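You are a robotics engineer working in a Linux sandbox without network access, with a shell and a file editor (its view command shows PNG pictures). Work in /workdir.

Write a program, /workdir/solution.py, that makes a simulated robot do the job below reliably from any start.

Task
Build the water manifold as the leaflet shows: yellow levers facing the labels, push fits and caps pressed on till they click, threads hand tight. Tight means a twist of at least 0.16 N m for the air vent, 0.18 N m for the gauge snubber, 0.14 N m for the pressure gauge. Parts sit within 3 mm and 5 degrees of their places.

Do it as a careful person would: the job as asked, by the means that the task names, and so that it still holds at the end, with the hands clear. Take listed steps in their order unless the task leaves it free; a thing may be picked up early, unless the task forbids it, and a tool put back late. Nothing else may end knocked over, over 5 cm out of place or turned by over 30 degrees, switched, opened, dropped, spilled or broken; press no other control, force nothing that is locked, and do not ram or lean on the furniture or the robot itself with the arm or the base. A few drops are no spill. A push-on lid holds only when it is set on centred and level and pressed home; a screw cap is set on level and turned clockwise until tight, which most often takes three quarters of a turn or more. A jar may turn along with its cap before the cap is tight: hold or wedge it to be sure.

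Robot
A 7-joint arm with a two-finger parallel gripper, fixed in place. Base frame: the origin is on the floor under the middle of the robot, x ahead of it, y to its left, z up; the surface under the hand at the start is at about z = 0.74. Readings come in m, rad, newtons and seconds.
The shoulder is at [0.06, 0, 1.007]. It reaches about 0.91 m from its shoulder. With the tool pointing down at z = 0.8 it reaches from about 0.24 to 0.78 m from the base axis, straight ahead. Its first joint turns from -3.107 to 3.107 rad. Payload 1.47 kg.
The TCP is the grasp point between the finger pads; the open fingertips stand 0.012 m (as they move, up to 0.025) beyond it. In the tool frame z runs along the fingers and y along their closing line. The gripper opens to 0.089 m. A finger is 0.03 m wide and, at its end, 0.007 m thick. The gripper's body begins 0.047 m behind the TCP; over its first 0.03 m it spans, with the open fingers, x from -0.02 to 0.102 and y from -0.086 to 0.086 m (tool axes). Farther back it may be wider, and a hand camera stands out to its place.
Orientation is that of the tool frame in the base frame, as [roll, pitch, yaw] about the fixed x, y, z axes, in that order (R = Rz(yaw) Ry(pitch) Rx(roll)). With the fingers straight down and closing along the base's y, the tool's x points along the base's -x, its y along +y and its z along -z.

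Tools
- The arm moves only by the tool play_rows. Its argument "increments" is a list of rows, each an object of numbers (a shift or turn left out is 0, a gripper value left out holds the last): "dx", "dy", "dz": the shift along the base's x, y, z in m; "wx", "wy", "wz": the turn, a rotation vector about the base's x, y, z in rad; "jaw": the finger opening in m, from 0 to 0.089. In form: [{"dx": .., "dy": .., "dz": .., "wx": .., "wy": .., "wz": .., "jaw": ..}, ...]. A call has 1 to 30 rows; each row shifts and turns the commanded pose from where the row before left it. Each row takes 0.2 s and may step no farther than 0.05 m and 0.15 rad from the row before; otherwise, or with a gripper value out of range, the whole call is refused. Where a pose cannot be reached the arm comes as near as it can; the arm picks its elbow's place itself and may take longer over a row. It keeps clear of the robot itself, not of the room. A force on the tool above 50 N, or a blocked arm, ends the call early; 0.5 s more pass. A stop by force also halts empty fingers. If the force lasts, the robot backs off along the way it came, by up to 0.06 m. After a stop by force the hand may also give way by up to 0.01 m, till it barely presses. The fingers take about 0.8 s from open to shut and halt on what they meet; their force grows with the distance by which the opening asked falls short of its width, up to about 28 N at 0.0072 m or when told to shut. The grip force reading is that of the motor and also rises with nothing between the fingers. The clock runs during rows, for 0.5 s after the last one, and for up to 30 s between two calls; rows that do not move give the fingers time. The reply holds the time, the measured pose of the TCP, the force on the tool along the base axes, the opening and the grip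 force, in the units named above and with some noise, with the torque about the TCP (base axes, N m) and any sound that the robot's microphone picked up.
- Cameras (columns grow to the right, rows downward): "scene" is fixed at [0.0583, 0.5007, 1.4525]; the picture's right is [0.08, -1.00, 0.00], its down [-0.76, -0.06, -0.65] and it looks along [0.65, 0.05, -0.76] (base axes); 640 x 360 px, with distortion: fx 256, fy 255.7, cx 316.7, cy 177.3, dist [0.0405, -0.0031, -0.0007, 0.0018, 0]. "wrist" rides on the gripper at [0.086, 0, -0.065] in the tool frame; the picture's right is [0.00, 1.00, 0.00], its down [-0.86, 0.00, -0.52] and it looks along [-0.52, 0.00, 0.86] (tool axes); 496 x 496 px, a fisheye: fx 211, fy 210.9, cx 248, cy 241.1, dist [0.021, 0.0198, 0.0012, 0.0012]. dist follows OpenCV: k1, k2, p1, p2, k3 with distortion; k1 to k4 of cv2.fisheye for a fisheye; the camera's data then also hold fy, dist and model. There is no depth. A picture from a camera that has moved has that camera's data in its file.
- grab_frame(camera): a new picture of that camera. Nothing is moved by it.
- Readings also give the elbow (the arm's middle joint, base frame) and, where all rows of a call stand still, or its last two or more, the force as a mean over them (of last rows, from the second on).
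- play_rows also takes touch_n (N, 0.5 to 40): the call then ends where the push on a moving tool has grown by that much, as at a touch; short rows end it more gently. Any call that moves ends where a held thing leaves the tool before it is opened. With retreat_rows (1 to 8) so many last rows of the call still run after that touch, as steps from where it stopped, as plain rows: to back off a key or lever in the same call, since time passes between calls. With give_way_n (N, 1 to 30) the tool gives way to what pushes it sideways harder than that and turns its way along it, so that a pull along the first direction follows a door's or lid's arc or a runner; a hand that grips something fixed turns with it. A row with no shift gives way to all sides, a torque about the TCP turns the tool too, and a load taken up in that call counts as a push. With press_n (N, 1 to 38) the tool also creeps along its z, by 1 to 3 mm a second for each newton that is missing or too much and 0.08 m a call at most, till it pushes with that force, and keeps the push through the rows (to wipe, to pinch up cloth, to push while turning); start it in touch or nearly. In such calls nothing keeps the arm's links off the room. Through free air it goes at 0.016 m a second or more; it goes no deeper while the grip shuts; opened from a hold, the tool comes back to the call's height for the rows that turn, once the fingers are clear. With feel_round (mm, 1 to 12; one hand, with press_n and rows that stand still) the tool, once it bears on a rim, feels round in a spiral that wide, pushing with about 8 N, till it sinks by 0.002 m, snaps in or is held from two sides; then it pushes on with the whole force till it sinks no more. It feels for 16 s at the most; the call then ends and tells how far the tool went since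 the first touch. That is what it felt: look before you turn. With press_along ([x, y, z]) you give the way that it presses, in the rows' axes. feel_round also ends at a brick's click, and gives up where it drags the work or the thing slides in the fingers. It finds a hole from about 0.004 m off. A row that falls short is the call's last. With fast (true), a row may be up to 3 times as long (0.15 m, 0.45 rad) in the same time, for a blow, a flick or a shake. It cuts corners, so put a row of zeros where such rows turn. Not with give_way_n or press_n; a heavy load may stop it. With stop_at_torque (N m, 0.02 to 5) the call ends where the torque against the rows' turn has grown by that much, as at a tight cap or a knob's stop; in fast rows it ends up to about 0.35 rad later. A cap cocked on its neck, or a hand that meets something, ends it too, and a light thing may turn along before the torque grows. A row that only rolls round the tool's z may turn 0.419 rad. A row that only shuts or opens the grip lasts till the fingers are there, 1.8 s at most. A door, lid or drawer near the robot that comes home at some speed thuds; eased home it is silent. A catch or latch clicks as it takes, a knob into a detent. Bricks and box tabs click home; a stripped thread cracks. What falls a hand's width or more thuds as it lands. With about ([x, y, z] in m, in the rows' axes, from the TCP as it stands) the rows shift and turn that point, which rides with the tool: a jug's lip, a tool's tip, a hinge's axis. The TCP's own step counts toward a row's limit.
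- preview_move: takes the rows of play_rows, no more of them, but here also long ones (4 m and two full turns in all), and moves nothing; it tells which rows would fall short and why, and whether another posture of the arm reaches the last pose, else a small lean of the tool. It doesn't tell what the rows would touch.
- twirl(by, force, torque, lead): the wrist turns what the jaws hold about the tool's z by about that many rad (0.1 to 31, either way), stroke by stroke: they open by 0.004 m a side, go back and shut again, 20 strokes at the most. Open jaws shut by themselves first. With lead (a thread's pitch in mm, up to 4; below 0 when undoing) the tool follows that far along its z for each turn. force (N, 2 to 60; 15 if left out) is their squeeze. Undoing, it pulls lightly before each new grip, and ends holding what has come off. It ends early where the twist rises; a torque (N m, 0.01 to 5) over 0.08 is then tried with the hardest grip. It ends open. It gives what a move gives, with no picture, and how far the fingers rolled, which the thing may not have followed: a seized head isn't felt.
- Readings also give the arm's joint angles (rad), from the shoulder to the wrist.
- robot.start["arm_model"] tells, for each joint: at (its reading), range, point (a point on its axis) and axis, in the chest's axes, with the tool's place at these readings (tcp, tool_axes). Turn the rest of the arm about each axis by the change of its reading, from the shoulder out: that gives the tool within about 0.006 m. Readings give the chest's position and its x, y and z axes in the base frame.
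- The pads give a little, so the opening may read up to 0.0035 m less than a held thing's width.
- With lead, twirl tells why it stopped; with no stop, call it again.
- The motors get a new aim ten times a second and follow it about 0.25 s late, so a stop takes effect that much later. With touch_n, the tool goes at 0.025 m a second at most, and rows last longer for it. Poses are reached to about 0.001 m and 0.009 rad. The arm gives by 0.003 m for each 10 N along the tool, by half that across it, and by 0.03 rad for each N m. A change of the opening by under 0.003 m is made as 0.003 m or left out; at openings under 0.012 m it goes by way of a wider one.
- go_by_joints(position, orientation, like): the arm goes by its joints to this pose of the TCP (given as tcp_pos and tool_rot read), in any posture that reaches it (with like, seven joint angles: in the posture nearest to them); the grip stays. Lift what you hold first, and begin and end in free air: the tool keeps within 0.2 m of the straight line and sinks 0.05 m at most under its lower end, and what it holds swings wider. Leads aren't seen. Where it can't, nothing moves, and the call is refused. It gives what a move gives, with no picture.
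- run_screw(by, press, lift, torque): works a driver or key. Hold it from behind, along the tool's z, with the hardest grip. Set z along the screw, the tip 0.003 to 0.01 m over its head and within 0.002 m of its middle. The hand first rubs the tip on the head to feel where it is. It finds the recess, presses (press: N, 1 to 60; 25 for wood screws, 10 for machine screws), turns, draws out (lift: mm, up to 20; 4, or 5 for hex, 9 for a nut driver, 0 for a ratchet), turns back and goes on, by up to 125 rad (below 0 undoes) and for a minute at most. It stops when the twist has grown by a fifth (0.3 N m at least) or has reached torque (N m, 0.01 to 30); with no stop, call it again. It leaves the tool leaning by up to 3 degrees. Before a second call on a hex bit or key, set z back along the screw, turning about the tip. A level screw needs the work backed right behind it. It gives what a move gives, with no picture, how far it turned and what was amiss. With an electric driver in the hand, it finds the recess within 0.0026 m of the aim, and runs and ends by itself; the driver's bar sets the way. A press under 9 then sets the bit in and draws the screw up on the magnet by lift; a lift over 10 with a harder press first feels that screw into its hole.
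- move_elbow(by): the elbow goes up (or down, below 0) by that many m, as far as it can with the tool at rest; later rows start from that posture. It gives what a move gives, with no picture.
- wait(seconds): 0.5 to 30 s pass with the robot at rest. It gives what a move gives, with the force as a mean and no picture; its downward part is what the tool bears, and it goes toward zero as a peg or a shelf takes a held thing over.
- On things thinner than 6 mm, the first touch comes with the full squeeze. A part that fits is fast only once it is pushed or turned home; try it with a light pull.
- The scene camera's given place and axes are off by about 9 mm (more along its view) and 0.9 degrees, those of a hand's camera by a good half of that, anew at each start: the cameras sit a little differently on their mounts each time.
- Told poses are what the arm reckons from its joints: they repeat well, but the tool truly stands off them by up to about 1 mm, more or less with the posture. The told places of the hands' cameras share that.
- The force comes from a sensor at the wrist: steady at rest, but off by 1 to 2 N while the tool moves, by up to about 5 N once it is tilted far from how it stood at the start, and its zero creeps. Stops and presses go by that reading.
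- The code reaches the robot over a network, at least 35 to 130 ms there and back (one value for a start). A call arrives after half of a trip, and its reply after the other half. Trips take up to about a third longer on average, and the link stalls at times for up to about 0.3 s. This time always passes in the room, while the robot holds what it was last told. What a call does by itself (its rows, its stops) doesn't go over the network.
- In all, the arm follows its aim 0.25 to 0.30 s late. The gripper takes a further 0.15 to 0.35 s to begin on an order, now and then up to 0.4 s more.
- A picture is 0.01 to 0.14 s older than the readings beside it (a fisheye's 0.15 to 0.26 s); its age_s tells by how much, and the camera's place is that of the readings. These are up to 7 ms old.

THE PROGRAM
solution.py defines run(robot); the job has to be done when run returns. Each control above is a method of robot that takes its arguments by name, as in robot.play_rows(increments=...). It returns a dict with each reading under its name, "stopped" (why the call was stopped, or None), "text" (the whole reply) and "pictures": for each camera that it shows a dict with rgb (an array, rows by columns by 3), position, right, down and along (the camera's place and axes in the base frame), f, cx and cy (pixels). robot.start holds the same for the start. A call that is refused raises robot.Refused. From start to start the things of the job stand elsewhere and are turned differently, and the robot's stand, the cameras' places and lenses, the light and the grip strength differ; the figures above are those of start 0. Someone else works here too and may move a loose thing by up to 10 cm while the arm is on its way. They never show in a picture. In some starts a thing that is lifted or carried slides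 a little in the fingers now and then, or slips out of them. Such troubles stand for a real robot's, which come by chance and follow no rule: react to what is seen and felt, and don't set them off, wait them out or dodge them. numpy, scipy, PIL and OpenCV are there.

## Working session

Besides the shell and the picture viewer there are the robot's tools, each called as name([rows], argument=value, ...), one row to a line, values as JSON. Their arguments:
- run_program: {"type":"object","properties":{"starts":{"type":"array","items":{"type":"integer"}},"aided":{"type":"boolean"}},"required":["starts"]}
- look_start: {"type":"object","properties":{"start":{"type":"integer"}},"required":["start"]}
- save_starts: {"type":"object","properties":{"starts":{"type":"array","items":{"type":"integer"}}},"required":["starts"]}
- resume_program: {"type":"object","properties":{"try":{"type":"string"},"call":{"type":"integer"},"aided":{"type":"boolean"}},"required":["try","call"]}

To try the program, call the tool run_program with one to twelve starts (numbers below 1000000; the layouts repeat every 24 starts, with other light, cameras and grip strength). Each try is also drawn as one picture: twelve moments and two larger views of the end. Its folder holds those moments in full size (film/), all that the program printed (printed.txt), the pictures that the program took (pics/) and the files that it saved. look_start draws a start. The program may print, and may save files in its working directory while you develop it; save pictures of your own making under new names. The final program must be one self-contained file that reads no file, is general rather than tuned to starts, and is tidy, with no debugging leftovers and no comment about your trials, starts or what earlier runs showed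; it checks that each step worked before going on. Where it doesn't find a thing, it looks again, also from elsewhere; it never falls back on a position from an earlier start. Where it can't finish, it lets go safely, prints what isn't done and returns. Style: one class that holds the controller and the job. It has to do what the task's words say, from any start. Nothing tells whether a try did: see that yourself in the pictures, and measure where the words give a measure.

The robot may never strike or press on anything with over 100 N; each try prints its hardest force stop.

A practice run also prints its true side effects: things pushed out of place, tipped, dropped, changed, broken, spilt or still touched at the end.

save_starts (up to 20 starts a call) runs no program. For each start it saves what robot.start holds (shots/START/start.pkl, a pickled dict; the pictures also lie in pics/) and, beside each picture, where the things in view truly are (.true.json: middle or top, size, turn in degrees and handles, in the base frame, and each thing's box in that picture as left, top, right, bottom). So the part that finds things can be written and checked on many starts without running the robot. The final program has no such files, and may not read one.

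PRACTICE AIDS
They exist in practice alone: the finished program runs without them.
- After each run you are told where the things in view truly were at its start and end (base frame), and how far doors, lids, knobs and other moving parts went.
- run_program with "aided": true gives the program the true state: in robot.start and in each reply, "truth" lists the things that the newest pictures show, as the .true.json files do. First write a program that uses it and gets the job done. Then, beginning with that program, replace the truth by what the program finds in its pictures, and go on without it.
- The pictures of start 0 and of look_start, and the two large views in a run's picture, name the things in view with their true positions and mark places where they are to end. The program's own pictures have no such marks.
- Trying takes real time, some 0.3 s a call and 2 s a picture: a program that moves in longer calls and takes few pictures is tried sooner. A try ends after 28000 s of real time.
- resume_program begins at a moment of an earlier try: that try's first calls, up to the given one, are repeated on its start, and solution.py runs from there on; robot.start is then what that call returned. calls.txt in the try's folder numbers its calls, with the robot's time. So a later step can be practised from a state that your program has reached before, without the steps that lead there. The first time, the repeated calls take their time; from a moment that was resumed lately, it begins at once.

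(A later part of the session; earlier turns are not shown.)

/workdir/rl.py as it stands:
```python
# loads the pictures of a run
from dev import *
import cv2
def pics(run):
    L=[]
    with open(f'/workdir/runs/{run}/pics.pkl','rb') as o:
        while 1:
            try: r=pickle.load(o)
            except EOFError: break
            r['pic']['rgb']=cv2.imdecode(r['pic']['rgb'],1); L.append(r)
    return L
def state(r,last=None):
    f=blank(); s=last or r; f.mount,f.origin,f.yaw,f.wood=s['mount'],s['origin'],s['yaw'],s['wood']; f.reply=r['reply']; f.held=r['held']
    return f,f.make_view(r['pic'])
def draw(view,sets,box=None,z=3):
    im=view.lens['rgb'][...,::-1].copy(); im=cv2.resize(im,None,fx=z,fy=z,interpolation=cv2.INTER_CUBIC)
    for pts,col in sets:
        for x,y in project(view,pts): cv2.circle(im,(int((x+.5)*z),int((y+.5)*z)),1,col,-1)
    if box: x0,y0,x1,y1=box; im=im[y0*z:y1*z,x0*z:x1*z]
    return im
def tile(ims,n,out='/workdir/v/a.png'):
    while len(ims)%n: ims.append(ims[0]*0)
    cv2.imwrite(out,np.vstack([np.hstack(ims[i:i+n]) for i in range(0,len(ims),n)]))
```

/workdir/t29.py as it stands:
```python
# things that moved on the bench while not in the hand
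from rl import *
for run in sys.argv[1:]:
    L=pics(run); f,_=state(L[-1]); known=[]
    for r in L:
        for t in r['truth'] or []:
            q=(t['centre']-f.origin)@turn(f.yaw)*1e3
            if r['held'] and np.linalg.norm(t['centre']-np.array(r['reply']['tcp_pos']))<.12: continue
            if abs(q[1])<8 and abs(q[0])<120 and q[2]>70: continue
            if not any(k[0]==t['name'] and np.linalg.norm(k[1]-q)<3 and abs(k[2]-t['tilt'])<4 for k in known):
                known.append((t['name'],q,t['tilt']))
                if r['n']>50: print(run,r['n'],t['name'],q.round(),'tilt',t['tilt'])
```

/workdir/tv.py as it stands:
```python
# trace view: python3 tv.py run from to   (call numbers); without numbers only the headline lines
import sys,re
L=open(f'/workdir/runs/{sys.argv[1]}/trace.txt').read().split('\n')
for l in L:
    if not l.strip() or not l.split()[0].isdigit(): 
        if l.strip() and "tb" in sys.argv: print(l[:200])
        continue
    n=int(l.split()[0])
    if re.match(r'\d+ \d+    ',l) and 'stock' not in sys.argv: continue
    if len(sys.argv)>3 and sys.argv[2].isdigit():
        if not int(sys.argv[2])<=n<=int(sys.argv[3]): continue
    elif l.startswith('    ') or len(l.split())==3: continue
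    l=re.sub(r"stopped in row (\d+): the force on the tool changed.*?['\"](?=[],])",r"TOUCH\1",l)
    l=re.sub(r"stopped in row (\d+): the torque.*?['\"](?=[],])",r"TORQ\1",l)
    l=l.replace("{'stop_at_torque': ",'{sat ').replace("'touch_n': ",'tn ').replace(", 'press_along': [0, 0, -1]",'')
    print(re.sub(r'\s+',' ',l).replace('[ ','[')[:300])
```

run_program(starts=[48,49,50,51,52,53,54,55], aided=true)

```text
start 48: the program ran to its end; ended at 33 s after 10 calls; force stops 0; side effects: none; picture: runs/021_start48/film.png
truly, at the start (base frame, m): label bar middle [0.657, 0.283, 0.747], turned -45.0 degrees; push-fit valve middle [0.297, 0.456, 0.77], turned -46.0 degrees; red riser middle [0.374, 0.474, 0.799], turned -42.0 degrees; test cap middle [0.459, 0.269, 0.75], turned 43.0 degrees; push-fit valve middle [0.327, 0.422, 0.77], turned -53.0 degrees; red riser middle [0.445, 0.41, 0.799], turned -42.0 degrees; test cap middle [0.488, 0.21, 0.75], turned 125.0 degrees; push-fit valve middle [0.377, 0.354, 0.77], turned 97.0 degrees; blue riser middle [0.338, 0.507, 0.799], turned -42.0 degrees; test cap middle [0.545, 0.122, 0.75], turned -48.0 degrees; push-fit valve middle [0.254, 0.413, 0.77], turned 166.0 degrees; blue riser middle [0.48, 0.378, 0.799], turned -42.0 degrees; test cap middle [0.518, 0.256, 0.75], turned 143.0 degrees; push-fit valve middle [0.379, 0.569, 0.77], turned -97.0 degrees; blue riser middle [0.409, 0.442, 0.799], turned -42.0 degrees; test cap middle [0.598, 0.249, 0.75], turned -119.0 degrees
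truly, at the end (base frame, m): label bar middle [0.657, 0.283, 0.747], turned -45.0 degrees; push-fit valve middle [0.297, 0.456, 0.77], turned -46.0 degrees; red riser middle [0.374, 0.474, 0.799], turned -42.0 degrees; test cap middle [0.459, 0.269, 0.75], turned 43.0 degrees; push-fit valve middle [0.327, 0.422, 0.77], turned -53.0 degrees; red riser middle [0.445, 0.41, 0.799], turned -42.0 degrees; test cap middle [0.488, 0.21, 0.75], turned 125.0 degrees; push-fit valve middle [0.377, 0.354, 0.77], turned 97.0 degrees; blue riser middle [0.338, 0.507, 0.799], turned -42.0 degrees; test cap middle [0.545, 0.122, 0.75], turned -48.0 degrees; push-fit valve middle [0.254, 0.413, 0.77], turned 166.0 degrees; blue riser middle [0.48, 0.378, 0.799], turned -42.0 degrees; test cap middle [0.518, 0.256, 0.75], turned 143.0 degrees; push-fit valve middle [0.379, 0.569, 0.77], turned -97.0 degrees; blue riser middle [0.409, 0.442, 0.799], turned -42.0 degrees; test cap middle [0.598, 0.249, 0.75], turned -119.0 degrees
Stopped: row 1 steps farther than a row can; nothing moved. Not done: gauge snubber, pressure gauge, air vent, vent cap, valve, valve, valve, valve, valve, red riser, red riser, blue riser, blue riser, blue riser, label bar, test cap, test cap, test cap, test cap, test cap.
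real 30 s

start 49: the program ran to its end; ended at 931 s after 506 calls; force stops 0; side effects: none; picture: runs/021_start49/film.png
truly, at the start (base frame, m): label bar middle [0.535, 0.194, 0.747], turned -45.0 degrees; push-fit valve middle [0.13, 0.375, 0.77], turned -73.0 degrees; red riser middle [0.218, 0.423, 0.799], turned -44.0 degrees; test cap middle [0.458, 0.161, 0.75], turned 89.0 degrees; push-fit valve middle [0.395, 0.347, 0.77], turned -168.0 degrees; red riser middle [0.287, 0.357, 0.799], turned -44.0 degrees; test cap middle [0.379, 0.115, 0.75], turned -103.0 degrees; push-fit valve middle [0.39, 0.254, 0.77], turned 171.0 degrees; blue riser middle [0.183, 0.457, 0.799], turned -44.0 degrees; test cap middle [0.694, 0.244, 0.75], turned -175.0 degrees; push-fit valve middle [0.294, 0.26, 0.77], turned 3.0 degrees; blue riser middle [0.322, 0.323, 0.799], turned -44.0 degrees; test cap middle [0.357, 0.169, 0.75], turned -135.0 degrees; push-fit valve middle [0.291, 0.536, 0.77], turned 53.0 degrees; blue riser middle [0.252, 0.39, 0.799], turned -44.0 degrees; test cap middle [0.498, 0.126, 0.75], turned 84.0 degrees
truly, at the end (base frame, m): label bar middle [0.535, 0.194, 0.747], turned -45.0 degrees; push-fit valve middle [0.442, 0.407, 0.828], turned -46.0 degrees; red riser middle [0.411, 0.446, 0.889], turned -113.0 degrees; test cap middle [0.458, 0.161, 0.75], turned 89.0 degrees; push-fit valve middle [0.548, 0.301, 0.828], turned -46.0 degrees; red riser middle [0.287, 0.357, 0.799], turned -44.0 degrees; test cap middle [0.379, 0.115, 0.75], turned -103.0 degrees; push-fit valve middle [0.477, 0.372, 0.828], turned -44.0 degrees; blue riser middle [0.183, 0.457, 0.799], turned -44.0 degrees; test cap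 middle [0.694, 0.244, 0.75], turned -175.0 degrees; push-fit valve middle [0.407, 0.442, 0.828], turned -45.0 degrees; blue riser middle [0.322, 0.323, 0.799], turned -44.0 degrees; test cap middle [0.357, 0.169, 0.75], turned -135.0 degrees; push-fit valve middle [0.513, 0.336, 0.828], turned -45.0 degrees; blue riser middle [0.252, 0.39, 0.799], turned -44.0 degrees; test cap middle [0.498, 0.126, 0.75], turned 84.0 degrees
Trouble with the red riser: the valve isn't to be seen on its seat.
Trouble with the red riser: the valve isn't to be seen on its seat.
Trouble with the red riser: the valve isn't to be seen on its seat.
Trouble with the red riser: the valve isn't to be seen on its seat.
Trouble with the red riser: the valve isn't to be seen on its seat.
Stopped: the red riser couldn't be fitted. Not done: red riser, red riser, blue riser, blue riser, blue riser, label bar, test cap, test cap, test cap, test cap, test cap.
real 1050 s

start 50: the program ran to its end; ended at 1685 s after 910 calls; force stops 0; side effects: none; picture: runs/021_start50/film.png
truly, at the start (base frame, m): label bar middle [0.515, 0.515, 0.747], turned 0.0 degrees; push-fit valve middle [0.348, 0.389, 0.77], turned -171.0 degrees; red riser middle [0.186, 0.474, 0.799], turned 1.0 degrees; test cap middle [0.432, 0.332, 0.75], turned 180.0 degrees; push-fit valve middle [0.181, 0.763, 0.77], turned -122.0 degrees; red riser middle [0.282, 0.476, 0.799], turned 1.0 degrees; test cap middle [0.207, 0.541, 0.75], turned 101.0 degrees; push-fit valve middle [0.262, 0.385, 0.77], turned -166.0 degrees; blue riser middle [0.138, 0.472, 0.799], turned 1.0 degrees; test cap middle [0.468, 0.398, 0.75], turned 98.0 degrees; push-fit valve middle [0.079, 0.4, 0.77], turned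 -49.0 degrees; blue riser middle [0.33, 0.477, 0.799], turned 1.0 degrees; test cap middle [0.646, 0.378, 0.75], turned -42.0 degrees; push-fit valve middle [0.34, 0.54, 0.77], turned 39.0 degrees; blue riser middle [0.234, 0.475, 0.799], turned 1.0 degrees; test cap middle [0.512, 0.337, 0.75], turned 65.0 degrees
truly, at the end (base frame, m): label bar middle [0.515, 0.515, 0.747], turned 0.0 degrees; push-fit valve middle [0.345, 0.426, 0.758], turned -178.0 degrees; red riser middle [0.186, 0.474, 0.799], turned 2.0 degrees; test cap middle [0.432, 0.332, 0.75], turned 180.0 degrees; push-fit valve middle [0.425, 0.6, 0.828], turned 1.0 degrees; red riser middle [0.282, 0.476, 0.799], turned 1.0 degrees; test cap middle [0.207, 0.541, 0.75], turned 101.0 degrees; push-fit valve middle [0.325, 0.6, 0.828], turned 0.0 degrees; blue riser middle [0.138, 0.472, 0.799], turned 2.0 degrees; test cap middle [0.468, 0.398, 0.75], turned 98.0 degrees; push-fit valve middle [0.275, 0.601, 0.828], turned -3.0 degrees; blue riser middle [0.33, 0.477, 0.799], turned 1.0 degrees; test cap middle [0.646, 0.378, 0.75], turned -42.0 degrees; push-fit valve middle [0.375, 0.6, 0.828], turned 0.0 degrees; blue riser middle [0.234, 0.475, 0.799], turned 1.0 degrees; test cap middle [0.512, 0.337, 0.75], turned 65.0 degrees
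Trouble with the valve: the valve isn't between the fingers.
Trouble with the valve: there is no valve within grasp.
Trouble with the valve: there is no valve within grasp.
Trouble with the valve: there is no valve within grasp.
Trouble with the valve: there is no valve within grasp.
Trouble with the valve: there is no valve within grasp.
Stopped: the valve couldn't be fitted. Not done: valve, red riser, red riser, blue riser, blue riser, blue riser, label bar, test cap, test cap, test cap, test cap, test cap.
real 1728 s

start 51: the program ran to its end; ended at 906 s after 517 calls; force stops 0; side effects: none; picture: runs/021_start51/film.png
truly, at the start (base frame, m): label bar middle [0.524, 0.229, 0.747], turned -41.0 degrees; push-fit valve middle [0.371, 0.401, 0.77], turned -6.0 degrees; red riser middle [0.249, 0.403, 0.799], turned -42.0 degrees; test cap middle [0.197, 0.369, 0.75], turned 133.0 degrees; push-fit valve middle [0.295, 0.543, 0.77], turned -146.0 degrees; red riser middle [0.32, 0.339, 0.799], turned -42.0 degrees; test cap middle [0.196, 0.297, 0.75], turned -22.0 degrees; push-fit valve middle [0.325, 0.205, 0.77], turned 11.0 degrees; blue riser middle [0.213, 0.435, 0.799], turned -42.0 degrees; test cap middle [0.363, 0.089, 0.75], turned -71.0 degrees; push-fit valve middle [0.367, 0.153, 0.77], turned 54.0 degrees; blue riser middle [0.356, 0.307, 0.799], turned -42.0 degrees; test cap middle [0.41, 0.059, 0.75], turned 131.0 degrees; push-fit valve middle [0.383, 0.234, 0.77], turned -17.0 degrees; blue riser middle [0.284, 0.371, 0.799], turned -42.0 degrees; test cap middle [0.498, 0.142, 0.75], turned 62.0 degrees
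truly, at the end (base frame, m): label bar middle [0.524, 0.229, 0.747], turned -41.0 degrees; push-fit valve middle [0.548, 0.301, 0.828], turned -44.0 degrees; red riser middle [0.409, 0.446, 0.889], turned -109.0 degrees; test cap middle [0.197, 0.369, 0.75], turned 133.0 degrees; push-fit valve middle [0.513, 0.336, 0.828], turned -46.0 degrees; red riser middle [0.32, 0.339, 0.799], turned -42.0 degrees; test cap middle [0.196, 0.297, 0.75], turned -22.0 degrees; push-fit valve middle [0.442, 0.407, 0.828], turned -45.0 degrees; blue riser middle [0.213, 0.435, 0.799], turned -42.0 degrees; test cap middle [0.363, 0.089, 0.75], turned -71.0 degrees; push-fit valve middle [0.477, 0.372, 0.828], turned -45.0 degrees; blue riser middle [0.356, 0.307, 0.799], turned -42.0 degrees; test cap middle [0.41, 0.059, 0.75], turned 131.0 degrees; push-fit valve middle [0.406, 0.442, 0.828], turned -44.0 degrees; blue riser middle [0.284, 0.371, 0.799], turned -42.0 degrees; test cap middle [0.498, 0.142, 0.75], turned 62.0 degrees
Trouble with the red riser: the valve isn't to be seen on its seat.
Trouble with the red riser: the valve isn't to be seen on its seat.
Trouble with the red riser: the valve isn't to be seen on its seat.
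Trouble with the red riser: the valve isn't to be seen on its seat.
Trouble with the red riser: the valve isn't to be seen on its seat.
Stopped: the red riser couldn't be fitted. Not done: red riser, red riser, blue riser, blue riser, blue riser, label bar, test cap, test cap, test cap, test cap, test cap.
real 1057 s

start 52: the program ran to its end; ended at 1614 s after 878 calls; force stops 0; side effects: none; picture: runs/021_start52/film.png
truly, at the start (base frame, m): label bar middle [0.554, 0.369, 0.747], turned 131.0 degrees; push-fit valve middle [0.205, 0.546, 0.77], turned 165.0 degrees; red riser middle [0.273, 0.589, 0.799], turned -45.0 degrees; test cap middle [0.337, 0.396, 0.75], turned 67.0 degrees; push-fit valve middle [0.454, 0.719, 0.77], turned -151.0 degrees; red riser middle [0.341, 0.521, 0.799], turned -45.0 degrees; test cap middle [0.449, 0.479, 0.75], turned -47.0 degrees; push-fit valve middle [0.176, 0.493, 0.77], turned 38.0 degrees; blue riser middle [0.239, 0.623, 0.799], turned -45.0 degrees; test cap middle [0.409, 0.541, 0.75], turned 121.0 degrees; push-fit valve middle [0.287, 0.448, 0.77], turned 58.0 degrees; blue riser middle [0.375, 0.487, 0.799], turned -45.0 degrees; test cap middle [0.495, 0.347, 0.75], turned -27.0 degrees; push-fit valve middle [0.32, 0.686, 0.77], turned -65.0 degrees; blue riser middle [0.307, 0.555, 0.799], turned -45.0 degrees; test cap middle [0.494, 0.28, 0.75], turned -40.0 degrees
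truly, at the end (base frame, m): label bar middle [0.554, 0.369, 0.747], turned 131.0 degrees; push-fit valve middle [0.548, 0.513, 0.828], turned -44.0 degrees; red riser middle [0.273, 0.589, 0.799], turned -45.0 degrees; test cap middle [0.337, 0.396, 0.75], turned 67.0 degrees; push-fit valve middle [0.379, 0.745, 0.752], turned -126.0 degrees; red riser middle [0.341, 0.521, 0.799], turned -45.0 degrees; test cap middle [0.449, 0.479, 0.75], turned -47.0 degrees; push-fit valve middle [0.477, 0.584, 0.828], turned -44.0 degrees; blue riser middle [0.239, 0.623, 0.799], turned -45.0 degrees; test cap middle [0.409, 0.541, 0.75], turned 121.0 degrees; push-fit valve middle [0.512, 0.549, 0.828], turned -47.0 degrees; blue riser middle [0.375, 0.487, 0.799], turned -45.0 degrees; test cap middle [0.495, 0.347, 0.75], turned -27.0 degrees; push-fit valve middle [0.442, 0.619, 0.828], turned -44.0 degrees; blue riser middle [0.307, 0.555, 0.799], turned -45.0 degrees; test cap middle [0.494, 0.28, 0.75], turned -40.0 degrees
Trouble with the gauge snubber: the valve isn't between the fingers.
Trouble with the valve: there is no valve within grasp.
Trouble with the valve: there is no valve within grasp.
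Trouble with the valve: there is no valve within grasp.
Trouble with the valve: there is no valve within grasp.
Trouble with the valve: there is no valve within grasp.
Stopped: the valve couldn't be fitted. Not done: valve, red riser, red riser, blue riser, blue riser, blue riser, label bar, test cap, test cap, test cap, test cap, test cap.
real 1626 s

start 53: the program ran to its end; ended at 1033 s after 578 calls; force stops 0; side effects: none; picture: runs/021_start53/film.png
truly, at the start (base frame, m): label bar middle [0.546, 0.276, 0.747], turned -43.0 degrees; push-fit valve middle [0.407, 0.278, 0.77], turned -5.0 degrees; red riser middle [0.247, 0.477, 0.799], turned -44.0 degrees; test cap middle [0.341, 0.466, 0.75], turned -40.0 degrees; push-fit valve middle [0.31, 0.507, 0.77], turned -140.0 degrees; red riser middle [0.316, 0.411, 0.799], turned -44.0 degrees; test cap middle [0.23, 0.333, 0.75], turned -139.0 degrees; push-fit valve middle [0.436, 0.656, 0.77], turned -172.0 degrees; blue riser middle [0.212, 0.51, 0.799], turned -44.0 degrees; test cap middle [0.4, 0.144, 0.75], turned 164.0 degrees; push-fit valve middle [0.197, 0.374, 0.77], turned 20.0 degrees; blue riser middle [0.351, 0.378, 0.799], turned -44.0 degrees; test cap middle [0.352, 0.24, 0.75], turned 162.0 degrees; push-fit valve middle [0.436, 0.572, 0.77], turned -47.0 degrees; blue riser middle [0.282, 0.444, 0.799], turned -44.0 degrees; test cap middle [0.561, 0.147, 0.75], turned 165.0 degrees
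truly, at the end (base frame, m): label bar middle [0.546, 0.276, 0.747], turned -43.0 degrees; push-fit valve middle [0.442, 0.478, 0.828], turned -43.0 degrees; red riser middle [0.41, 0.516, 0.889], turned -111.0 degrees; test cap middle [0.341, 0.466, 0.75], turned -40.0 degrees; push-fit valve middle [0.513, 0.407, 0.828], turned -48.0 degrees; red riser middle [0.316, 0.411, 0.799], turned -44.0 degrees; test cap middle [0.23, 0.333, 0.75], turned -139.0 degrees; push-fit valve middle [0.548, 0.372, 0.828], turned -48.0 degrees; blue riser middle [0.212, 0.51, 0.799], turned -44.0 degrees; test cap middle [0.4, 0.144, 0.75], turned 164.0 degrees; push-fit valve middle [0.407, 0.513, 0.828], turned -44.0 degrees; blue riser middle [0.351, 0.378, 0.799], turned -44.0 degrees; test cap middle [0.352, 0.24, 0.75], turned 162.0 degrees; push-fit valve middle [0.477, 0.442, 0.828], turned -44.0 degrees; blue riser middle [0.282, 0.444, 0.799], turned -44.0 degrees; test cap middle [0.561, 0.147, 0.75], turned 165.0 degrees
Trouble with the red riser: the valve isn't to be seen on its seat.
Trouble with the red riser: the valve isn't to be seen on its seat.
Trouble with the red riser: the valve isn't to be seen on its seat.
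Trouble with the red riser: the valve isn't to be seen on its seat.
Trouble with the red riser: the valve isn't to be seen on its seat.
Stopped: the red riser couldn't be fitted. Not done: red riser, red riser, blue riser, blue riser, blue riser, label bar, test cap, test cap, test cap, test cap, test cap.
real 1138 s

start 54: the program ran to its end; ended at 988 s after 551 calls; force stops 0; side effects: none; picture: runs/021_start54/film.png
truly, at the start (base frame, m): label bar middle [0.632, -0.234, 0.747], turned -82.0 degrees; push-fit valve middle [0.45, -0.136, 0.77], turned 63.0 degrees; red riser middle [0.549, 0.14, 0.799], turned -86.0 degrees; test cap middle [0.476, 0.153, 0.75], turned -63.0 degrees; push-fit valve middle [0.617, 0.146, 0.77], turned -160.0 degrees; red riser middle [0.555, 0.044, 0.799], turned -86.0 degrees; test cap middle [0.546, -0.101, 0.75], turned 65.0 degrees; push-fit valve middle [0.676, 0.208, 0.77], turned 95.0 degrees; blue riser middle [0.546, 0.188, 0.799], turned -86.0 degrees; test cap middle [0.489, -0.188, 0.75], turned -111.0 degrees; push-fit valve middle [0.423, 0.126, 0.77], turned -23.0 degrees; blue riser middle [0.558, -0.004, 0.799], turned -86.0 degrees; test cap middle [0.469, -0.351, 0.75], turned -161.0 degrees; push-fit valve middle [0.624, 0.011, 0.77], turned -69.0 degrees; blue riser middle [0.552, 0.092, 0.799], turned -86.0 degrees; test cap middle [0.553, -0.197, 0.75], turned -175.0 degrees
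truly, at the end (base frame, m): label bar middle [0.632, -0.234, 0.747], turned -82.0 degrees; push-fit valve middle [0.7, -0.175, 0.828], turned -88.0 degrees; red riser middle [0.706, 0.025, 0.889], turned -161.0 degrees; test cap middle [0.476, 0.153, 0.75], turned -63.0 degrees; push-fit valve middle [0.7, -0.125, 0.828], turned -94.0 degrees; red riser middle [0.555, 0.044, 0.799], turned -86.0 degrees; test cap middle [0.546, -0.101, 0.75], turned 65.0 degrees; push-fit valve middle [0.7, -0.075, 0.828], turned -88.0 degrees; blue riser middle [0.546, 0.188, 0.799], turned -86.0 degrees; test cap middle [0.489, -0.188, 0.75], turned -111.0 degrees; push-fit valve middle [0.7, 0.025, 0.828], turned -89.0 degrees; blue riser middle [0.558, -0.004, 0.799], turned -86.0 degrees; test cap middle [0.469, -0.351, 0.75], turned -161.0 degrees; push-fit valve middle [0.7, -0.025, 0.828], turned -90.0 degrees; blue riser middle [0.552, 0.092, 0.799], turned -86.0 degrees; test cap middle [0.553, -0.197, 0.75], turned -175.0 degrees
Trouble with the red riser: the valve isn't to be seen on its seat.
Trouble with the red riser: the valve isn't to be seen on its seat.
Trouble with the red riser: the valve isn't to be seen on its seat.
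Trouble with the red riser: the valve isn't to be seen on its seat.
Trouble with the red riser: the valve isn't to be seen on its seat.
Stopped: the red riser couldn't be fitted. Not done: red riser, red riser, blue riser, blue riser, blue riser, label bar, test cap, test cap, test cap, test cap, test cap.
real 1103 s

start 55: the program ran to its end; ended at 1096 s after 610 calls; force stops 0; side effects: none; picture: runs/021_start55/film.png
truly, at the start (base frame, m): label bar middle [0.571, 0.179, 0.747], turned -39.0 degrees; push-fit valve middle [0.313, 0.136, 0.77], turned -124.0 degrees; red riser middle [0.286, 0.367, 0.799], turned -46.0 degrees; test cap middle [0.344, 0.186, 0.75], turned 32.0 degrees; push-fit valve middle [0.446, 0.305, 0.77], turned 111.0 degrees; red riser middle [0.353, 0.299, 0.799], turned -46.0 degrees; test cap middle [0.375, 0.113, 0.75], turned -16.0 degrees; push-fit valve middle [0.477, 0.518, 0.77], turned 41.0 degrees; blue riser middle [0.252, 0.402, 0.799], turned -46.0 degrees; test cap middle [0.42, 0.362, 0.75], turned -178.0 degrees; push-fit valve middle [0.265, 0.304, 0.77], turned -118.0 degrees; blue riser middle [0.386, 0.265, 0.799], turned -46.0 degrees; test cap middle [0.447, 0.108, 0.75], turned -126.0 degrees; push-fit valve middle [0.459, 0.016, 0.77], turned 78.0 degrees; blue riser middle [0.319, 0.333, 0.799], turned -46.0 degrees; test cap middle [0.438, 0.164, 0.75], turned 155.0 degrees
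truly, at the end (base frame, m): label bar middle [0.571, 0.179, 0.747], turned -39.0 degrees; push-fit valve middle [0.442, 0.407, 0.828], turned -47.0 degrees; red riser middle [0.446, 0.41, 0.889], turned -120.0 degrees; test cap middle [0.344, 0.186, 0.75], turned 32.0 degrees; push-fit valve middle [0.477, 0.372, 0.828], turned -45.0 degrees; red riser middle [0.347, 0.305, 0.799], turned -45.0 degrees; test cap middle [0.375, 0.113, 0.75], turned -16.0 degrees; push-fit valve middle [0.548, 0.301, 0.828], turned -45.0 degrees; blue riser middle [0.242, 0.413, 0.799], turned -33.0 degrees; test cap middle [0.511, 0.13, 0.75], turned 152.0 degrees; push-fit valve middle [0.513, 0.336, 0.828], turned -48.0 degrees; blue riser middle [0.381, 0.271, 0.799], turned -44.0 degrees; test cap middle [0.447, 0.108, 0.75], turned -126.0 degrees; push-fit valve middle [0.584, 0.265, 0.828], turned -44.0 degrees; blue riser middle [0.313, 0.339, 0.799], turned -45.0 degrees; test cap middle [0.438, 0.164, 0.75], turned 155.0 degrees
Trouble with the red riser: the red riser isn't where it was.
Trouble with the red riser: the valve isn't to be seen on its seat.
Trouble with the red riser: the valve isn't to be seen on its seat.
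Trouble with the red riser: the valve isn't to be seen on its seat.
Trouble with the red riser: the valve isn't to be seen on its seat.
Stopped: the red riser couldn't be fitted. Not done: red riser, red riser, blue riser, blue riser, blue riser, label bar, test cap, test cap, test cap, test cap, test cap.
real 1190 s
```

```bash
cd /workdir && tail -4 runs/021_start48/trace.txt | cut -c1-250; python3 t29.py 021_start49 021_start50 021_start51 021_start52 021_start53 021_start54 021_start55; for s in 50 52; do n=$(grep -m1 TROUBLE runs/021_start$s/trace.txt | cut -d' ' -f1); python3 tv.py 021_start$s $((n-14)) $n | grep -E "MOVE|stopped|TROUB|foot" | cut -c1-280; done; python3 tv.py 021_start55 | grep -B4 -A4 "isn't where" | cut -c1-140
```

```text
    4 18.4 1  tcp [ 400.4 -885.2  301.6] e [ -84.7 -273.4   -6.9] F [ 0.1 -0.1  0.3] T 0.0 g 88.9 j3 -1.0 
    5 22.1 3 {'touch_n': 15} tcp [ 400.3 -885.1  382.3] e [ -84.7 -273.2   -6.2] F [ 0.1 -0.1  0.2] T -0.02 g 88.9 j3 -1.0 
    6 27.2 22  tcp [ 133.1 -459.1  235.4] e [ -85.2 -273.4   -6.8] F [ 0.2 -0.2  0.3] T -0.01 g 88.9 j3 -1.0 
    7 32.0 21  tcp [   0.6 -204.7  242.1] e [ 1.   0.1 -0.1] F [ 0.2 -0.2  0.2] T 0.03 g 88.9 j3 -1.2 
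021_start50 298 push-fit valve [ -33. -179.   18.] tilt 90
021_start50 487 push-fit valve [ -86. -229.   30.] tilt 0
021_start52 63 push-fit valve [-236.   40.   12.] tilt 90
021_start55 70 test cap [ 141. -151.   10.] tilt 0
021_start55 235 red riser [-195. -143.   59.] tilt 0
021_start55 235 red riser [ -99. -143.   59.] tilt 0
021_start55 235 blue riser [-249. -141.   59.] tilt 10
021_start55 235 blue riser [ -51. -143.   59.] tilt 0
021_start55 235 blue riser [-147. -143.   59.] tilt 0
279 632 MOVE fit valve [-29.5 -220.2 0. ] yaw -172.6 tilt 0.0 > [-53. 0. 58.] lean 25 h 43 ahead 0 flat 0 head -173 cost 4.8
 290 653.3 3 foot [-28.9 -220.5 28.2] e [0.1 -0.1 0.1] F [0.4 0.7 0. ] T -0.07 g 26.7 j3 -0.3 
 291 655.5 28 foot [-29. -217.7 72.3] e [23.1 -206.7 -34.2] F [0.5 0.6 1.6] T -0.07 g 0.0 j3 -0.3 ['stopped in row 4: the held thing left the tool; the commanded pose is now the measured one']
291 656 TROUBLE in enter the valve isn't between the fingers
48 78 MOVE aside valve [-161. 73. 0.] yaw -106.1 tilt 0.0 > [56. -236. 0.] lean 38 h 34 ahead 0 flat 1 head -16 cost 16.9
 55 112.1 3 foot [-161.2 73.3 27.8] e [-0. 0.1 -0.4] F [0.3 0.3 -1.1] T -0.02 g 36.3 j3 -0.9 
 56 114.5 19 foot [-135.8 53. 76.3] e [56.9 347.1 10.3] F [0.4 -0.2 -0.5] T 0.03 g 0.0 j3 -0.8 ['stopped in row 5: the held thing left the tool; the commanded pose is now the measured one']
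56 114 TROUBLE in put_down the valve isn't between the fingers
461 872 INSPECT ('valve [97.8 -0. 57.3] yaw 1.3 tilt 0.0', 'rise -0.7', '0.18') clicked True [(0, -2), (1, 0), (2, -3), (3, 0), (4, 1)]
461 872 MOVE fit red riser [-185.7 -142.9 8. ] yaw 44.9 tilt 0.0 > [-103. -0. 98.] lean 25 h 50 ahead 0 flat 0 head 67 cost 0.5
464 877 LOCATE red riser 0.06 [-9. -0.6 0. ]
473 890 LOCATE red riser 0.10 [-8.7 -1.1 0. ]
473 890 TROUBLE in pick the red riser isn't where it was
480 900 TROUBLE in inspect the red riser isn't to be seen on its seat
528 981 STOCK 11 origin [517.8 336.5 740. ] yaw 315.10 mount [1. -2.4 -8.7 -4.7 4.9 5.6]
528 981 MOVE fit red riser [-194.6 -143.9 8. ] yaw 44.9 tilt 0.0 > [-103. -0. 98.] lean 25 h 50 ahead 0 flat 0 head 75 cost 0.6
531 993 LOCATE red riser 0.06 [0.2 0.4 0. ]
```

```bash
cd /workdir && for s in 49 50 51 52 53 54 55; do echo "== $s"; python3 tv.py 021_start$s | python3 -c "
import sys,re
o=[]
for l in sys.stdin:
    if m:=re.search(r'TRUE (.*) off \[(.*)\] yaw (\S+) tilt (\S+)',l): o.append('T(%s|%s|%s)'%(m[2].strip(),m[3] if 'valve' in m[1] else '',m[4]))
    if m:=re.search(r'ENTERED calls (\d+) \[(.*)\]',l): o.append('E%s(%s)'%(m[1],m[2].split()[-1]))
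    if m:=re.search(r'INSPECT \(.valve \[(\S+) .*yaw (\S+) tilt.*\) clicked (\w+) \[(.*)\]',l):
        k=round((float(m[1])+103)/50); t=re.search(r'\(%d, (-?\d+)\)'%k,m[4]); o.append('L%d:%s/%s%s'%(k,m[2],t and t[1],'' if m[3]=='True' else ' NOCLICK'))
    if m:=re.search(r'SCREWED (\S{4})',l): o.append('S'+m[1])
print(' '.join(o))
"; done
```

```text
== 49
E14(-5.6) S19.0 E11(-5.4) S18.8 E6(-6.) S18.8 E13(-8.5) T(-1.3 0.2 1.|-1.5|0) E11(-6.3) L0:-0.0/0 L0:0.1/0 T(-1.6 -0.3 -0.|-0.7|0) E12(-5.9) L1:-0.1/-1 L1:-0.2/-1 T(-0.7 -0.2 0.4|0.2|0) E19(-5.8) L2:1.2/1 L2:1.3/1 T(0.2 -0.3 1.|0.1|0) E15(-7.) L3:0.1/0 L3:0.2/0 T(1.2 -0.1 0.5|-0.2|0) E7(-4.6) L4:-0.3/-1 L4:-0.4/-1 T(-0.8 0. 0.7||0) E15(-18.7)
== 50
E6(-4.8) S19.0 E12(-5.3) S18.8 E10(-5.7) S18.8 E10(-8.5) T(-0.4 0.4 0.1|-3.1|1) E10(-6.1) L0:-2.6/-3 L0:-2.6/-3 L0:-2.3/-3 T(0.4 0. 0.5|0.9|0) E6(-7.6) L1:0.3/0 L1:0.2/0 T(0.3 0.4 0.6|0.8|0) E9(-4.5) L2:0.3/0 L2:0.2/0 T(-0.5 0.3 1.|0.2|0) T(-0.4 -0.1 0.4|-0.2|1) E6(-4.7) L3:0.7/1 L3:0.7/1
== 51
E11(-5.8) S19.0 E14(-5.4) S18.8 E7(-6.2) S18.8 E20(-8.) T(-1. 0.2 0.5|0.9|0) E16(-8.4) L0:1.0/1 L0:0.9/1 T(-2. -0.2 0.3|-0.1|0) E11(-6.) L1:0.0/0 L1:-0.0/0 T(-1.6 0.6 0.1|0.3|0) E6(-6.2) L2:0.5/0 L2:0.5/0 T(1. 0.2 0.5|-1.2|0) E20(-6.) L3:-1.2/-1 L3:-1.1/-1 T(-1.3 0.3 0.3|0.0|1) E15(-12.) L4:1.6/1 L4:1.6/1 T(-1.5 0.5 -0.4||0) E6(-18.4)
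== 52
E6(-5.8) S19.2 E12(-6.2) S18.9 E10(-6.2) S18.8 E8(-8.5) T(-0.3 -0.1 0.4|0.2|0) E7(-4.6) L0:1.5/1 L0:1.5/1 T(-0.3 0.4 1.3|0.9|0) E10(-4.3) L1:1.8/1 L1:1.8/1 T(0.2 0.6 0.3|-1.2|0) E10(-5.) L2:-1.7/-2 L2:-1.6/-2 T(1.4 0.2 1.|-0.2|1) E12(-5.9) L3:0.9/1 L3:0.8/1
== 53
E6(-5.7) S19.0 E6(-4.9) S20.9 E10(-5.5) S18.8 E13(-8.3) T(-0.7 -1.3 0.1|0.1|1) E10(-5.8) L0:2.5/2 L0:2.1/2 L0:2.0/1 T(0.1 -0.6 1.3|1.7|0) E11(-6.4) L1:3.5/3 L1:3.4/3 L1:2.9/3 L1:2.1/2 T(0.4 -0.5 0.9|0.2|1) E6(-4.3) L2:0.8/1 L2:1.3/1 T(1. 0.6 0.7|-1.0|1) E15(-12.6) L3:-7.4/-7 L3:-7.4/-7 L3:-5.9/-6 L3:-5.2/-6 L3:-3.3/-3 T(0.7 0.1 0.1|-1.2|1) E14(-12.1) L4:-5.3/-6 L4:-5.5/-6 L4:-4.4/-4 L4:-3.4/-4 L4:-2.2/-3 T(-1.1 -0.9 -0.2||1) E6(-18.4)
== 54
E6(-5.7) S19.2 E6(-5.7) S18.8 E10(-6.2) S18.8 E7(-8.4) T(0.9 -0. 0.9|1.3|0) E16(-5.6) L0:0.5/1 L0:0.5/1 T(-0.2 0.9 0.5|0.3|1) E11(-5.8) L1:-0.4/0 L1:0.0/0 T(-0.1 0.1 0.3|0.7|0) E11(-6.3) L2:1.2/2 L2:1.2/2 T(-0.5 0.8 1.3|-3.7|1) E12(-6.2) L3:-6.6/-7 L3:-6.9/-7 L3:-6.0/-6 L3:-4.7/-5 L3:-3.2/-4 T(-0.2 0.8 0.5|-0.1|0) E15(-5.4) L4:1.9/2 L4:2.0/2 L4:1.4/2 T(0.4 0.5 0.1||0) E10(-18.8)
== 55
T(0.3 -0.4 0.7||0) E6(-5.8) S19.0 E10(-5.7) S18.8 E7(-5.9) S18.7 E11(-8.6) T(-0.4 0.2 0.2|-0.8|1) E11(-6.) L0:-1.8/-2 L0:-1.6/-2 T(-1.6 -0.2 1.|-0.1|0) E16(-11.8) L1:-0.2/0 L1:-0.2/0 T(-0.8 0.4 0.4|1.2|1) E6(-5.1) L2:-5.9/-5 L2:-5.8/-5 L2:-4.8/-5 L2:-4.0/-4 L2:-2.8/-3 T(0.1 -0.2 0.6|-0.1|1) E7(-4.3) L3:0.3/0 L3:0.3/0 T(-0.3 0.1 0.3|1.3|0) E14(-8.9) L4:1.3/1 L4:1.3/1 T(0.5 -0.3 0.3||0) E6(-18.6)
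```

```bash
cd /workdir && n=$(grep -m1 -n "yaw -7.4" runs/021_start53/trace.txt | cut -d: -f2 | cut -d' ' -f1); python3 tv.py 021_start53 $((n-22)) $((n+52)) | grep -vE "g 88\.|^[0-9]+ [0-9]+ (press|pinch)" | sed 's/ j3.*\[/ [/; s/ j3 .*//' | cut -c1-130; python3 tv.py 021_start55 195 236 | grep -E "MOVE|F \[ ?-?([2-9]|[1-9][0-9])|stopped" | cut -c1-170
```

```text
 348 733.6 1 {tn 4} foot [46.6 0.2 80.1] e [-0.6 0.6 -0.7] F [0.1 0.1 0. ] T 0.02 g 26.8
 349 734.8 1 {tn 4} foot [48. -0.2 75.1] e [0.1 -0.5 16.4] F [0.5 -0.8 0.4] T 0.01 g 26.8 ["TOUCH1]
 350 735.6 1 foot [48.2 0.6 72.2] e [0.5 -0. 0.3] F [1.4 -0.9 1.3] T 0.02 g 26.8
 351 736.5 1 foot [48.6 0.2 71.2] e [0. -0.1 2.2] F [0.5 -1.4 4.2] T 0.01 g 26.8
 352 737.2 1 foot [48.4 0.4 70.6] e [-0.1 0.5 3.5] F [0.2 -1.8 6.1] T 0.01 g 26.8
 353 738.1 1 foot [48.3 0.5 70.3] e [-0.2 1. 4.7] F [1.1 -1.1 6.7] T 0.02 g 26.8
 354 738.9 1 foot [48.4 -0.2 66.2] e [-0.7 0.8 2.1] F [1. 0.2 4.1] T 0.02 g 26.4
 355 739.7 1 foot [48.6 -0.1 64.8] e [-0.8 0.5 2.7] F [0.7 0.1 4.2] T 0.02 g 26.4
 356 740.5 1 foot [48.5 -0.1 64.3] e [-0.9 0.4 4.1] F [-0.4 -1.1 7. ] T 0.02 g 26.4
 357 741.3 1 foot [48.4 0.4 64. ] e [-0.5 1. 5.3] F [0.1 -1.9 8.5] T 0.03 g 26.4
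 358 742.1 1 foot [48.5 0.3 63.9] e [-0.1 0. -0.1] F [1.2 -0.3 1.7] T 0.02 g 26.4
358 742 ENTERED calls 15 [0.1 -1.5 -12.6]
 359 742.9 1 foot [48.4 0.4 63.9] e [-0.5 0.2 3.9] F [-0.4 -1.8 6.2] T 0.03 g 26.4
 360 743.7 1 foot [48.3 2. 63.7] e [0.3 1.7 7.6] F [0.1 -1.6 10.1] T 0.04 g 26.4
 361 744.5 1 foot [48.4 3. 63.1] e [1.1 2.7 11. ] F [-1.1 -2. 15.2] T 0.05 g 26.4
 362 745.3 1 foot [48.5 2.7 60.8] e [1.4 3.4 12.7] F [-0.2 -1.2 16.9] T 0.05 g 26.0
 363 746.1 1 foot [48.5 3. 60.4] e [1.7 4.1 16.3] F [-2. -2.7 21.8] T 0.02 g 26.0
 364 746.9 1 foot [48.6 2.4 55.3] e [2.1 4.2 15.2] F [0. 0.1 19.9] T 0.03 g 26.0 ['heard: snap']
 365 747.7 1 foot [48.7 2.3 55.3] e [0. -0.2 -0. ] F [0.5 -0.4 2.1] T 0.06 g 26.0
 366 748.9 1 tcp [47.7 -3. 126.1] e [-0.4 0. -0.1] F [0.2 0. 1. ] T 0.03 g 35.6
 367 750.0 1 tcp [47.8 -3. 151. ] e [-0.3 0. -0.2] F [0.3 0.1 0.8] T 0.02 g 35.6
370 754 INSPECT ('valve [47. 0. 58.] yaw -7.4 tilt 0.0', 'rise -0.0', '0.19') clicked True [(0, 1), (1, 2), (2, 1), (3, -7)]
373 757 INSPECT ('valve [47. 0. 58.] yaw -7.4 tilt 0.0', 'rise -0.0', '0.18') clicked True [(0, 1), (1, 2), (2, 1), (3, -7)]
 374 759.7 6 tcp [46.9 -59.3 110.7] e [-0.1 0. 0.7] F [0.1 0.7 1.4] T -0.01 g 26.0
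 375 760.9 1 {tn 6} tcp [46.7 -44. 109.3] e [-0.7 -0.3 -0. ] F [0.1 0.9 1. ] T -0.01 g 26.0
 376 762.3 1 tcp [45.7 -44. 109.5] e [-1.4 0.4 0.2] F [-1.4 2. 1.3] T 0.01 g 11.6
 377 763.5 1 tcp [47.3 -44. 109.8] e [-0.3 -0.7 0.5] F [0.3 0.9 1. ] T 0.02 g 26.8
 378 764.4 1 tcp [46.4 -59.1 109.3] e [-0.3 0.5 -0. ] F [0.4 0.9 1.2] T 0.01 g 26.8
 379 765.4 1 tcp [46.6 -60.3 131.8] e [-1. -0.5 -0.3] F [0.1 0.8 0.9] T 0.01 g 26.8
382 769 INSPECT ('valve [47.1 -0. 58. ] yaw -5.9 tilt 0.0', 'rise -0.0', '0.20') clicked True [(0, 1), (1, 2), (2, 1), (3, -6)]
 383 772.4 6 tcp [48.8 -59.5 110.5] e [-0.4 -0. 0.5] F [0. 0.9 1.1] T -0.02 g 25.2
 384 773.7 1 {tn 6} tcp [49. -43.7 109.4] e [-0.4 -0.2 -0.1] F [0.2 0.8 1. ] T 0.01 g 25.2
 385 775.2 1 tcp [46.4 -43.7 109.3] e [-2.2 1.6 -0.2] F [-1.7 2.4 1.2] T 0.04 g 11.6
 386 776.4 1 tcp [48.2 -43.9 109.2] e [-1.1 0.2 -0.3] F [0.2 0.8 0.9] T 0.0 g 25.6
 387 777.2 1 tcp [48. -58.8 109.6] e [-0.5 1.1 0.1] F [0.2 0.9 1.1] T 0.02 g 25.6
 388 778.2 1 tcp [48.7 -59.9 132. ] e [-0.7 -0.2 -0.1] F [0.3 1. 1.3] T 0.01 g 25.6
391 783 INSPECT ('valve [47.3 0. 58.3] yaw -5.2 tilt 0.0', 'rise 0.3', '0.20') clicked True [(0, 1), (1, 2), (2, 1), (3, -6)]
 395 793.1 10 tcp [50.4 -59.8 110.3] e [-0.9 0. 0.3] F [0.3 0.6 1. ] T 0.03 g 24.4
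 396 793.9 1 tcp [50.8 -59. 110.2] e [-0.6 0.3 0.2] F [0.1 0.6 1. ] T 0.01 g 24.4
 397 795.1 1 {tn 6} tcp [51.2 -42.9 109.2] e [-0.3 0.1 -0.6] F [0.1 0.4 0.9] T 0.03 g 24.4
 398 796.3 1 tcp [47.8 -43.4 110.2] e [-3. 2.1 0.4] F [-2.7 2.7 1.2] T 0.05 g 11.2
 399 797.5 1 tcp [51. -42.7 110.1] e [-0.3 0.4 0.3] F [0.1 0.7 1. ] T 0.02 g 24.4
 400 798.4 1 tcp [51. -58.6 110. ] e [-0.2 0.4 0.2] F [0.2 0.8 0.7] T 0.01 g 24.4
 401 799.4 1 tcp [50.4 -60. 131.7] e [-1.6 -0.1 -0.4] F [0.1 0.6 1. ] T 0.02 g 24.4
404 803 INSPECT ('valve [47.9 -0. 58.1] yaw -3.3 tilt 0.0', 'rise 0.1', '0.19') clicked True [(0, 1), (1, 2), (2, 1), (3, -3)]
404 803 MOVE fit valve [-179.5 114.2 0. ] yaw -126.9 tilt 0.0 > [97. 0. 58.] lean 12 h 34 ahead 8 flat 0 head 31 cost 10.9
404 803 pick
407 810 LOCATE valve 0.22 [0.5 -0.4 0. ]
 408 812.0 2 tcp [-174.8 104.6 94. ] e [-0.8 0.3 0.2] F [0.2 -0.4 1. ] T 0.03 g 37.2
 409 812.8 1 tcp [-173.8 105. 94. ] e [-0.4 0.1 0.2] F [0.2 -0.2 1.2] T 0.04 g 37.2
 410 814.7 1 {tn 5} tcp [-173.9 104.9 61.9] e [-0.6 0.1 0.4] F [0.2 -0.3 1.3] T 0.03 g 37.2
 411 816.1 1 tcp [-173.7 104.9 61.9] e [-0.4 -0.1 0.4] F [0.5 -0.4 1.4] T 0.03 g 26.8
 412 817.3 3 foot [-179.6 114.4 27.8] e [-0.7 0.2 0.2] F [-0.1 -0.4 0. ] T 0.02 g 26.8
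 413 823.2 22 foot [96.8 0.1 106.8] e [-0.3 0.1 0.4] F [0.1 -1. -0.3] T -0.04 g 26.8
415 824 TRUE push-fit valve off [0.7 0.1 0.1] yaw -1.2 tilt 1
415 824 HOLD valve str None foot fw -0.0 up -0.3 tilt -0.0 yaw 0.0
 416 825.2 1 foot [96.8 0.2 106.5] e [-0.3 0.2 0.1] F [0. 0. -0.1] T -0.04 g 26.8
 417 826.9 1 {tn 4} foot [96.8 -0.4 80.2] e [-0.7 -0.2 -0.2] F [0.1 0.1 0.1] T -0.04 g 26.8
 418 828.1 1 {tn 4} foot [97.4 0.1 75.3] e [0.1 -0.2 17.1] F [0.3 -0.2 0.2] T -0.03 g 26.4 ["TOUCH1]
 419 828.9 1 foot [98. 0.3 72.3] e [0.8 -0.7 0.2] F [0.7 -1. 1.8] T -0.02 g 26.4
 420 829.7 1 foot [98. 0.4 71.8] e [0.8 -0.4 2.4] F [1.3 -1.9 3.8] T -0.01 g 26.4
 421 830.5 1 foot [97.8 0.3 70.8] e [0.3 0.1 3.6] F [1.8 -1.6 5.9] T -0.02 g 26.4
 422 831.4 1 foot [97.8 0.2 70. ] e [0.1 0.4 4.2] F [0.9 -0.8 6.9] T -0.02 g 26.4
 196 501.2 17 {sat 0.2} foot [-166.1 0.1 58.4] e [-1.4 -0.8 0.6] F [-2.4 2.2 1.6] T -0.2 g 37.7 j3 -0.6 ['TORQ17]
 197 502.0 1 foot [-166.1 0.1 58.4] e [-1.4 0.1 0.6] F [-4. -0.4 2.9] T 0.28 g 37.7 j3 -0.6 
 198 502.8 1 foot [-166.1 0.1 58.4] e [-1.4 0.2 0.6] F [-4.1 -0.9 3.1] T 0.33 g 37.7 j3 -0.6 
 199 503.6 1 foot [-166.1 0.2 58.4] e [0. 0. 0.] F [-2.1 0.8 1.4] T -0.14 g 37.7 j3 -0.6 
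204 510 MOVE fit vent cap [-182.8 -86.5 0. ] yaw 44.9 tilt 0.0 > [-165. 0. 113.] lean 0 h 3 ahead 0 flat 0 head 30 cost 4.8
 220 532.1 1 foot [-165.5 0.1 113.3] e [0. 0.2 3.2] F [-2. -1.5 5.9] T -0.01 g 16.8 j3 -1.0 
 223 534.4 1 foot [-165.4 0.1 113.2] e [0.1 0. 4. ] F [-2.2 -1.9 7.3] T -0.01 g 16.8 j3 -1.0 
 224 535.2 1 foot [-165.5 -0.4 112.1] e [0.3 0.2 6.9] F [-3.3 -3.1 12. ] T -0.02 g 16.8 j3 -1.0 ['heard: snap']
229 542 MOVE fit valve [1.9 -286.2 0. ] yaw -78.1 tilt 0.0 > [-103. -0. 58.] lean 25 h 34 ahead 0 flat 0 head -78 cost 1.9
```

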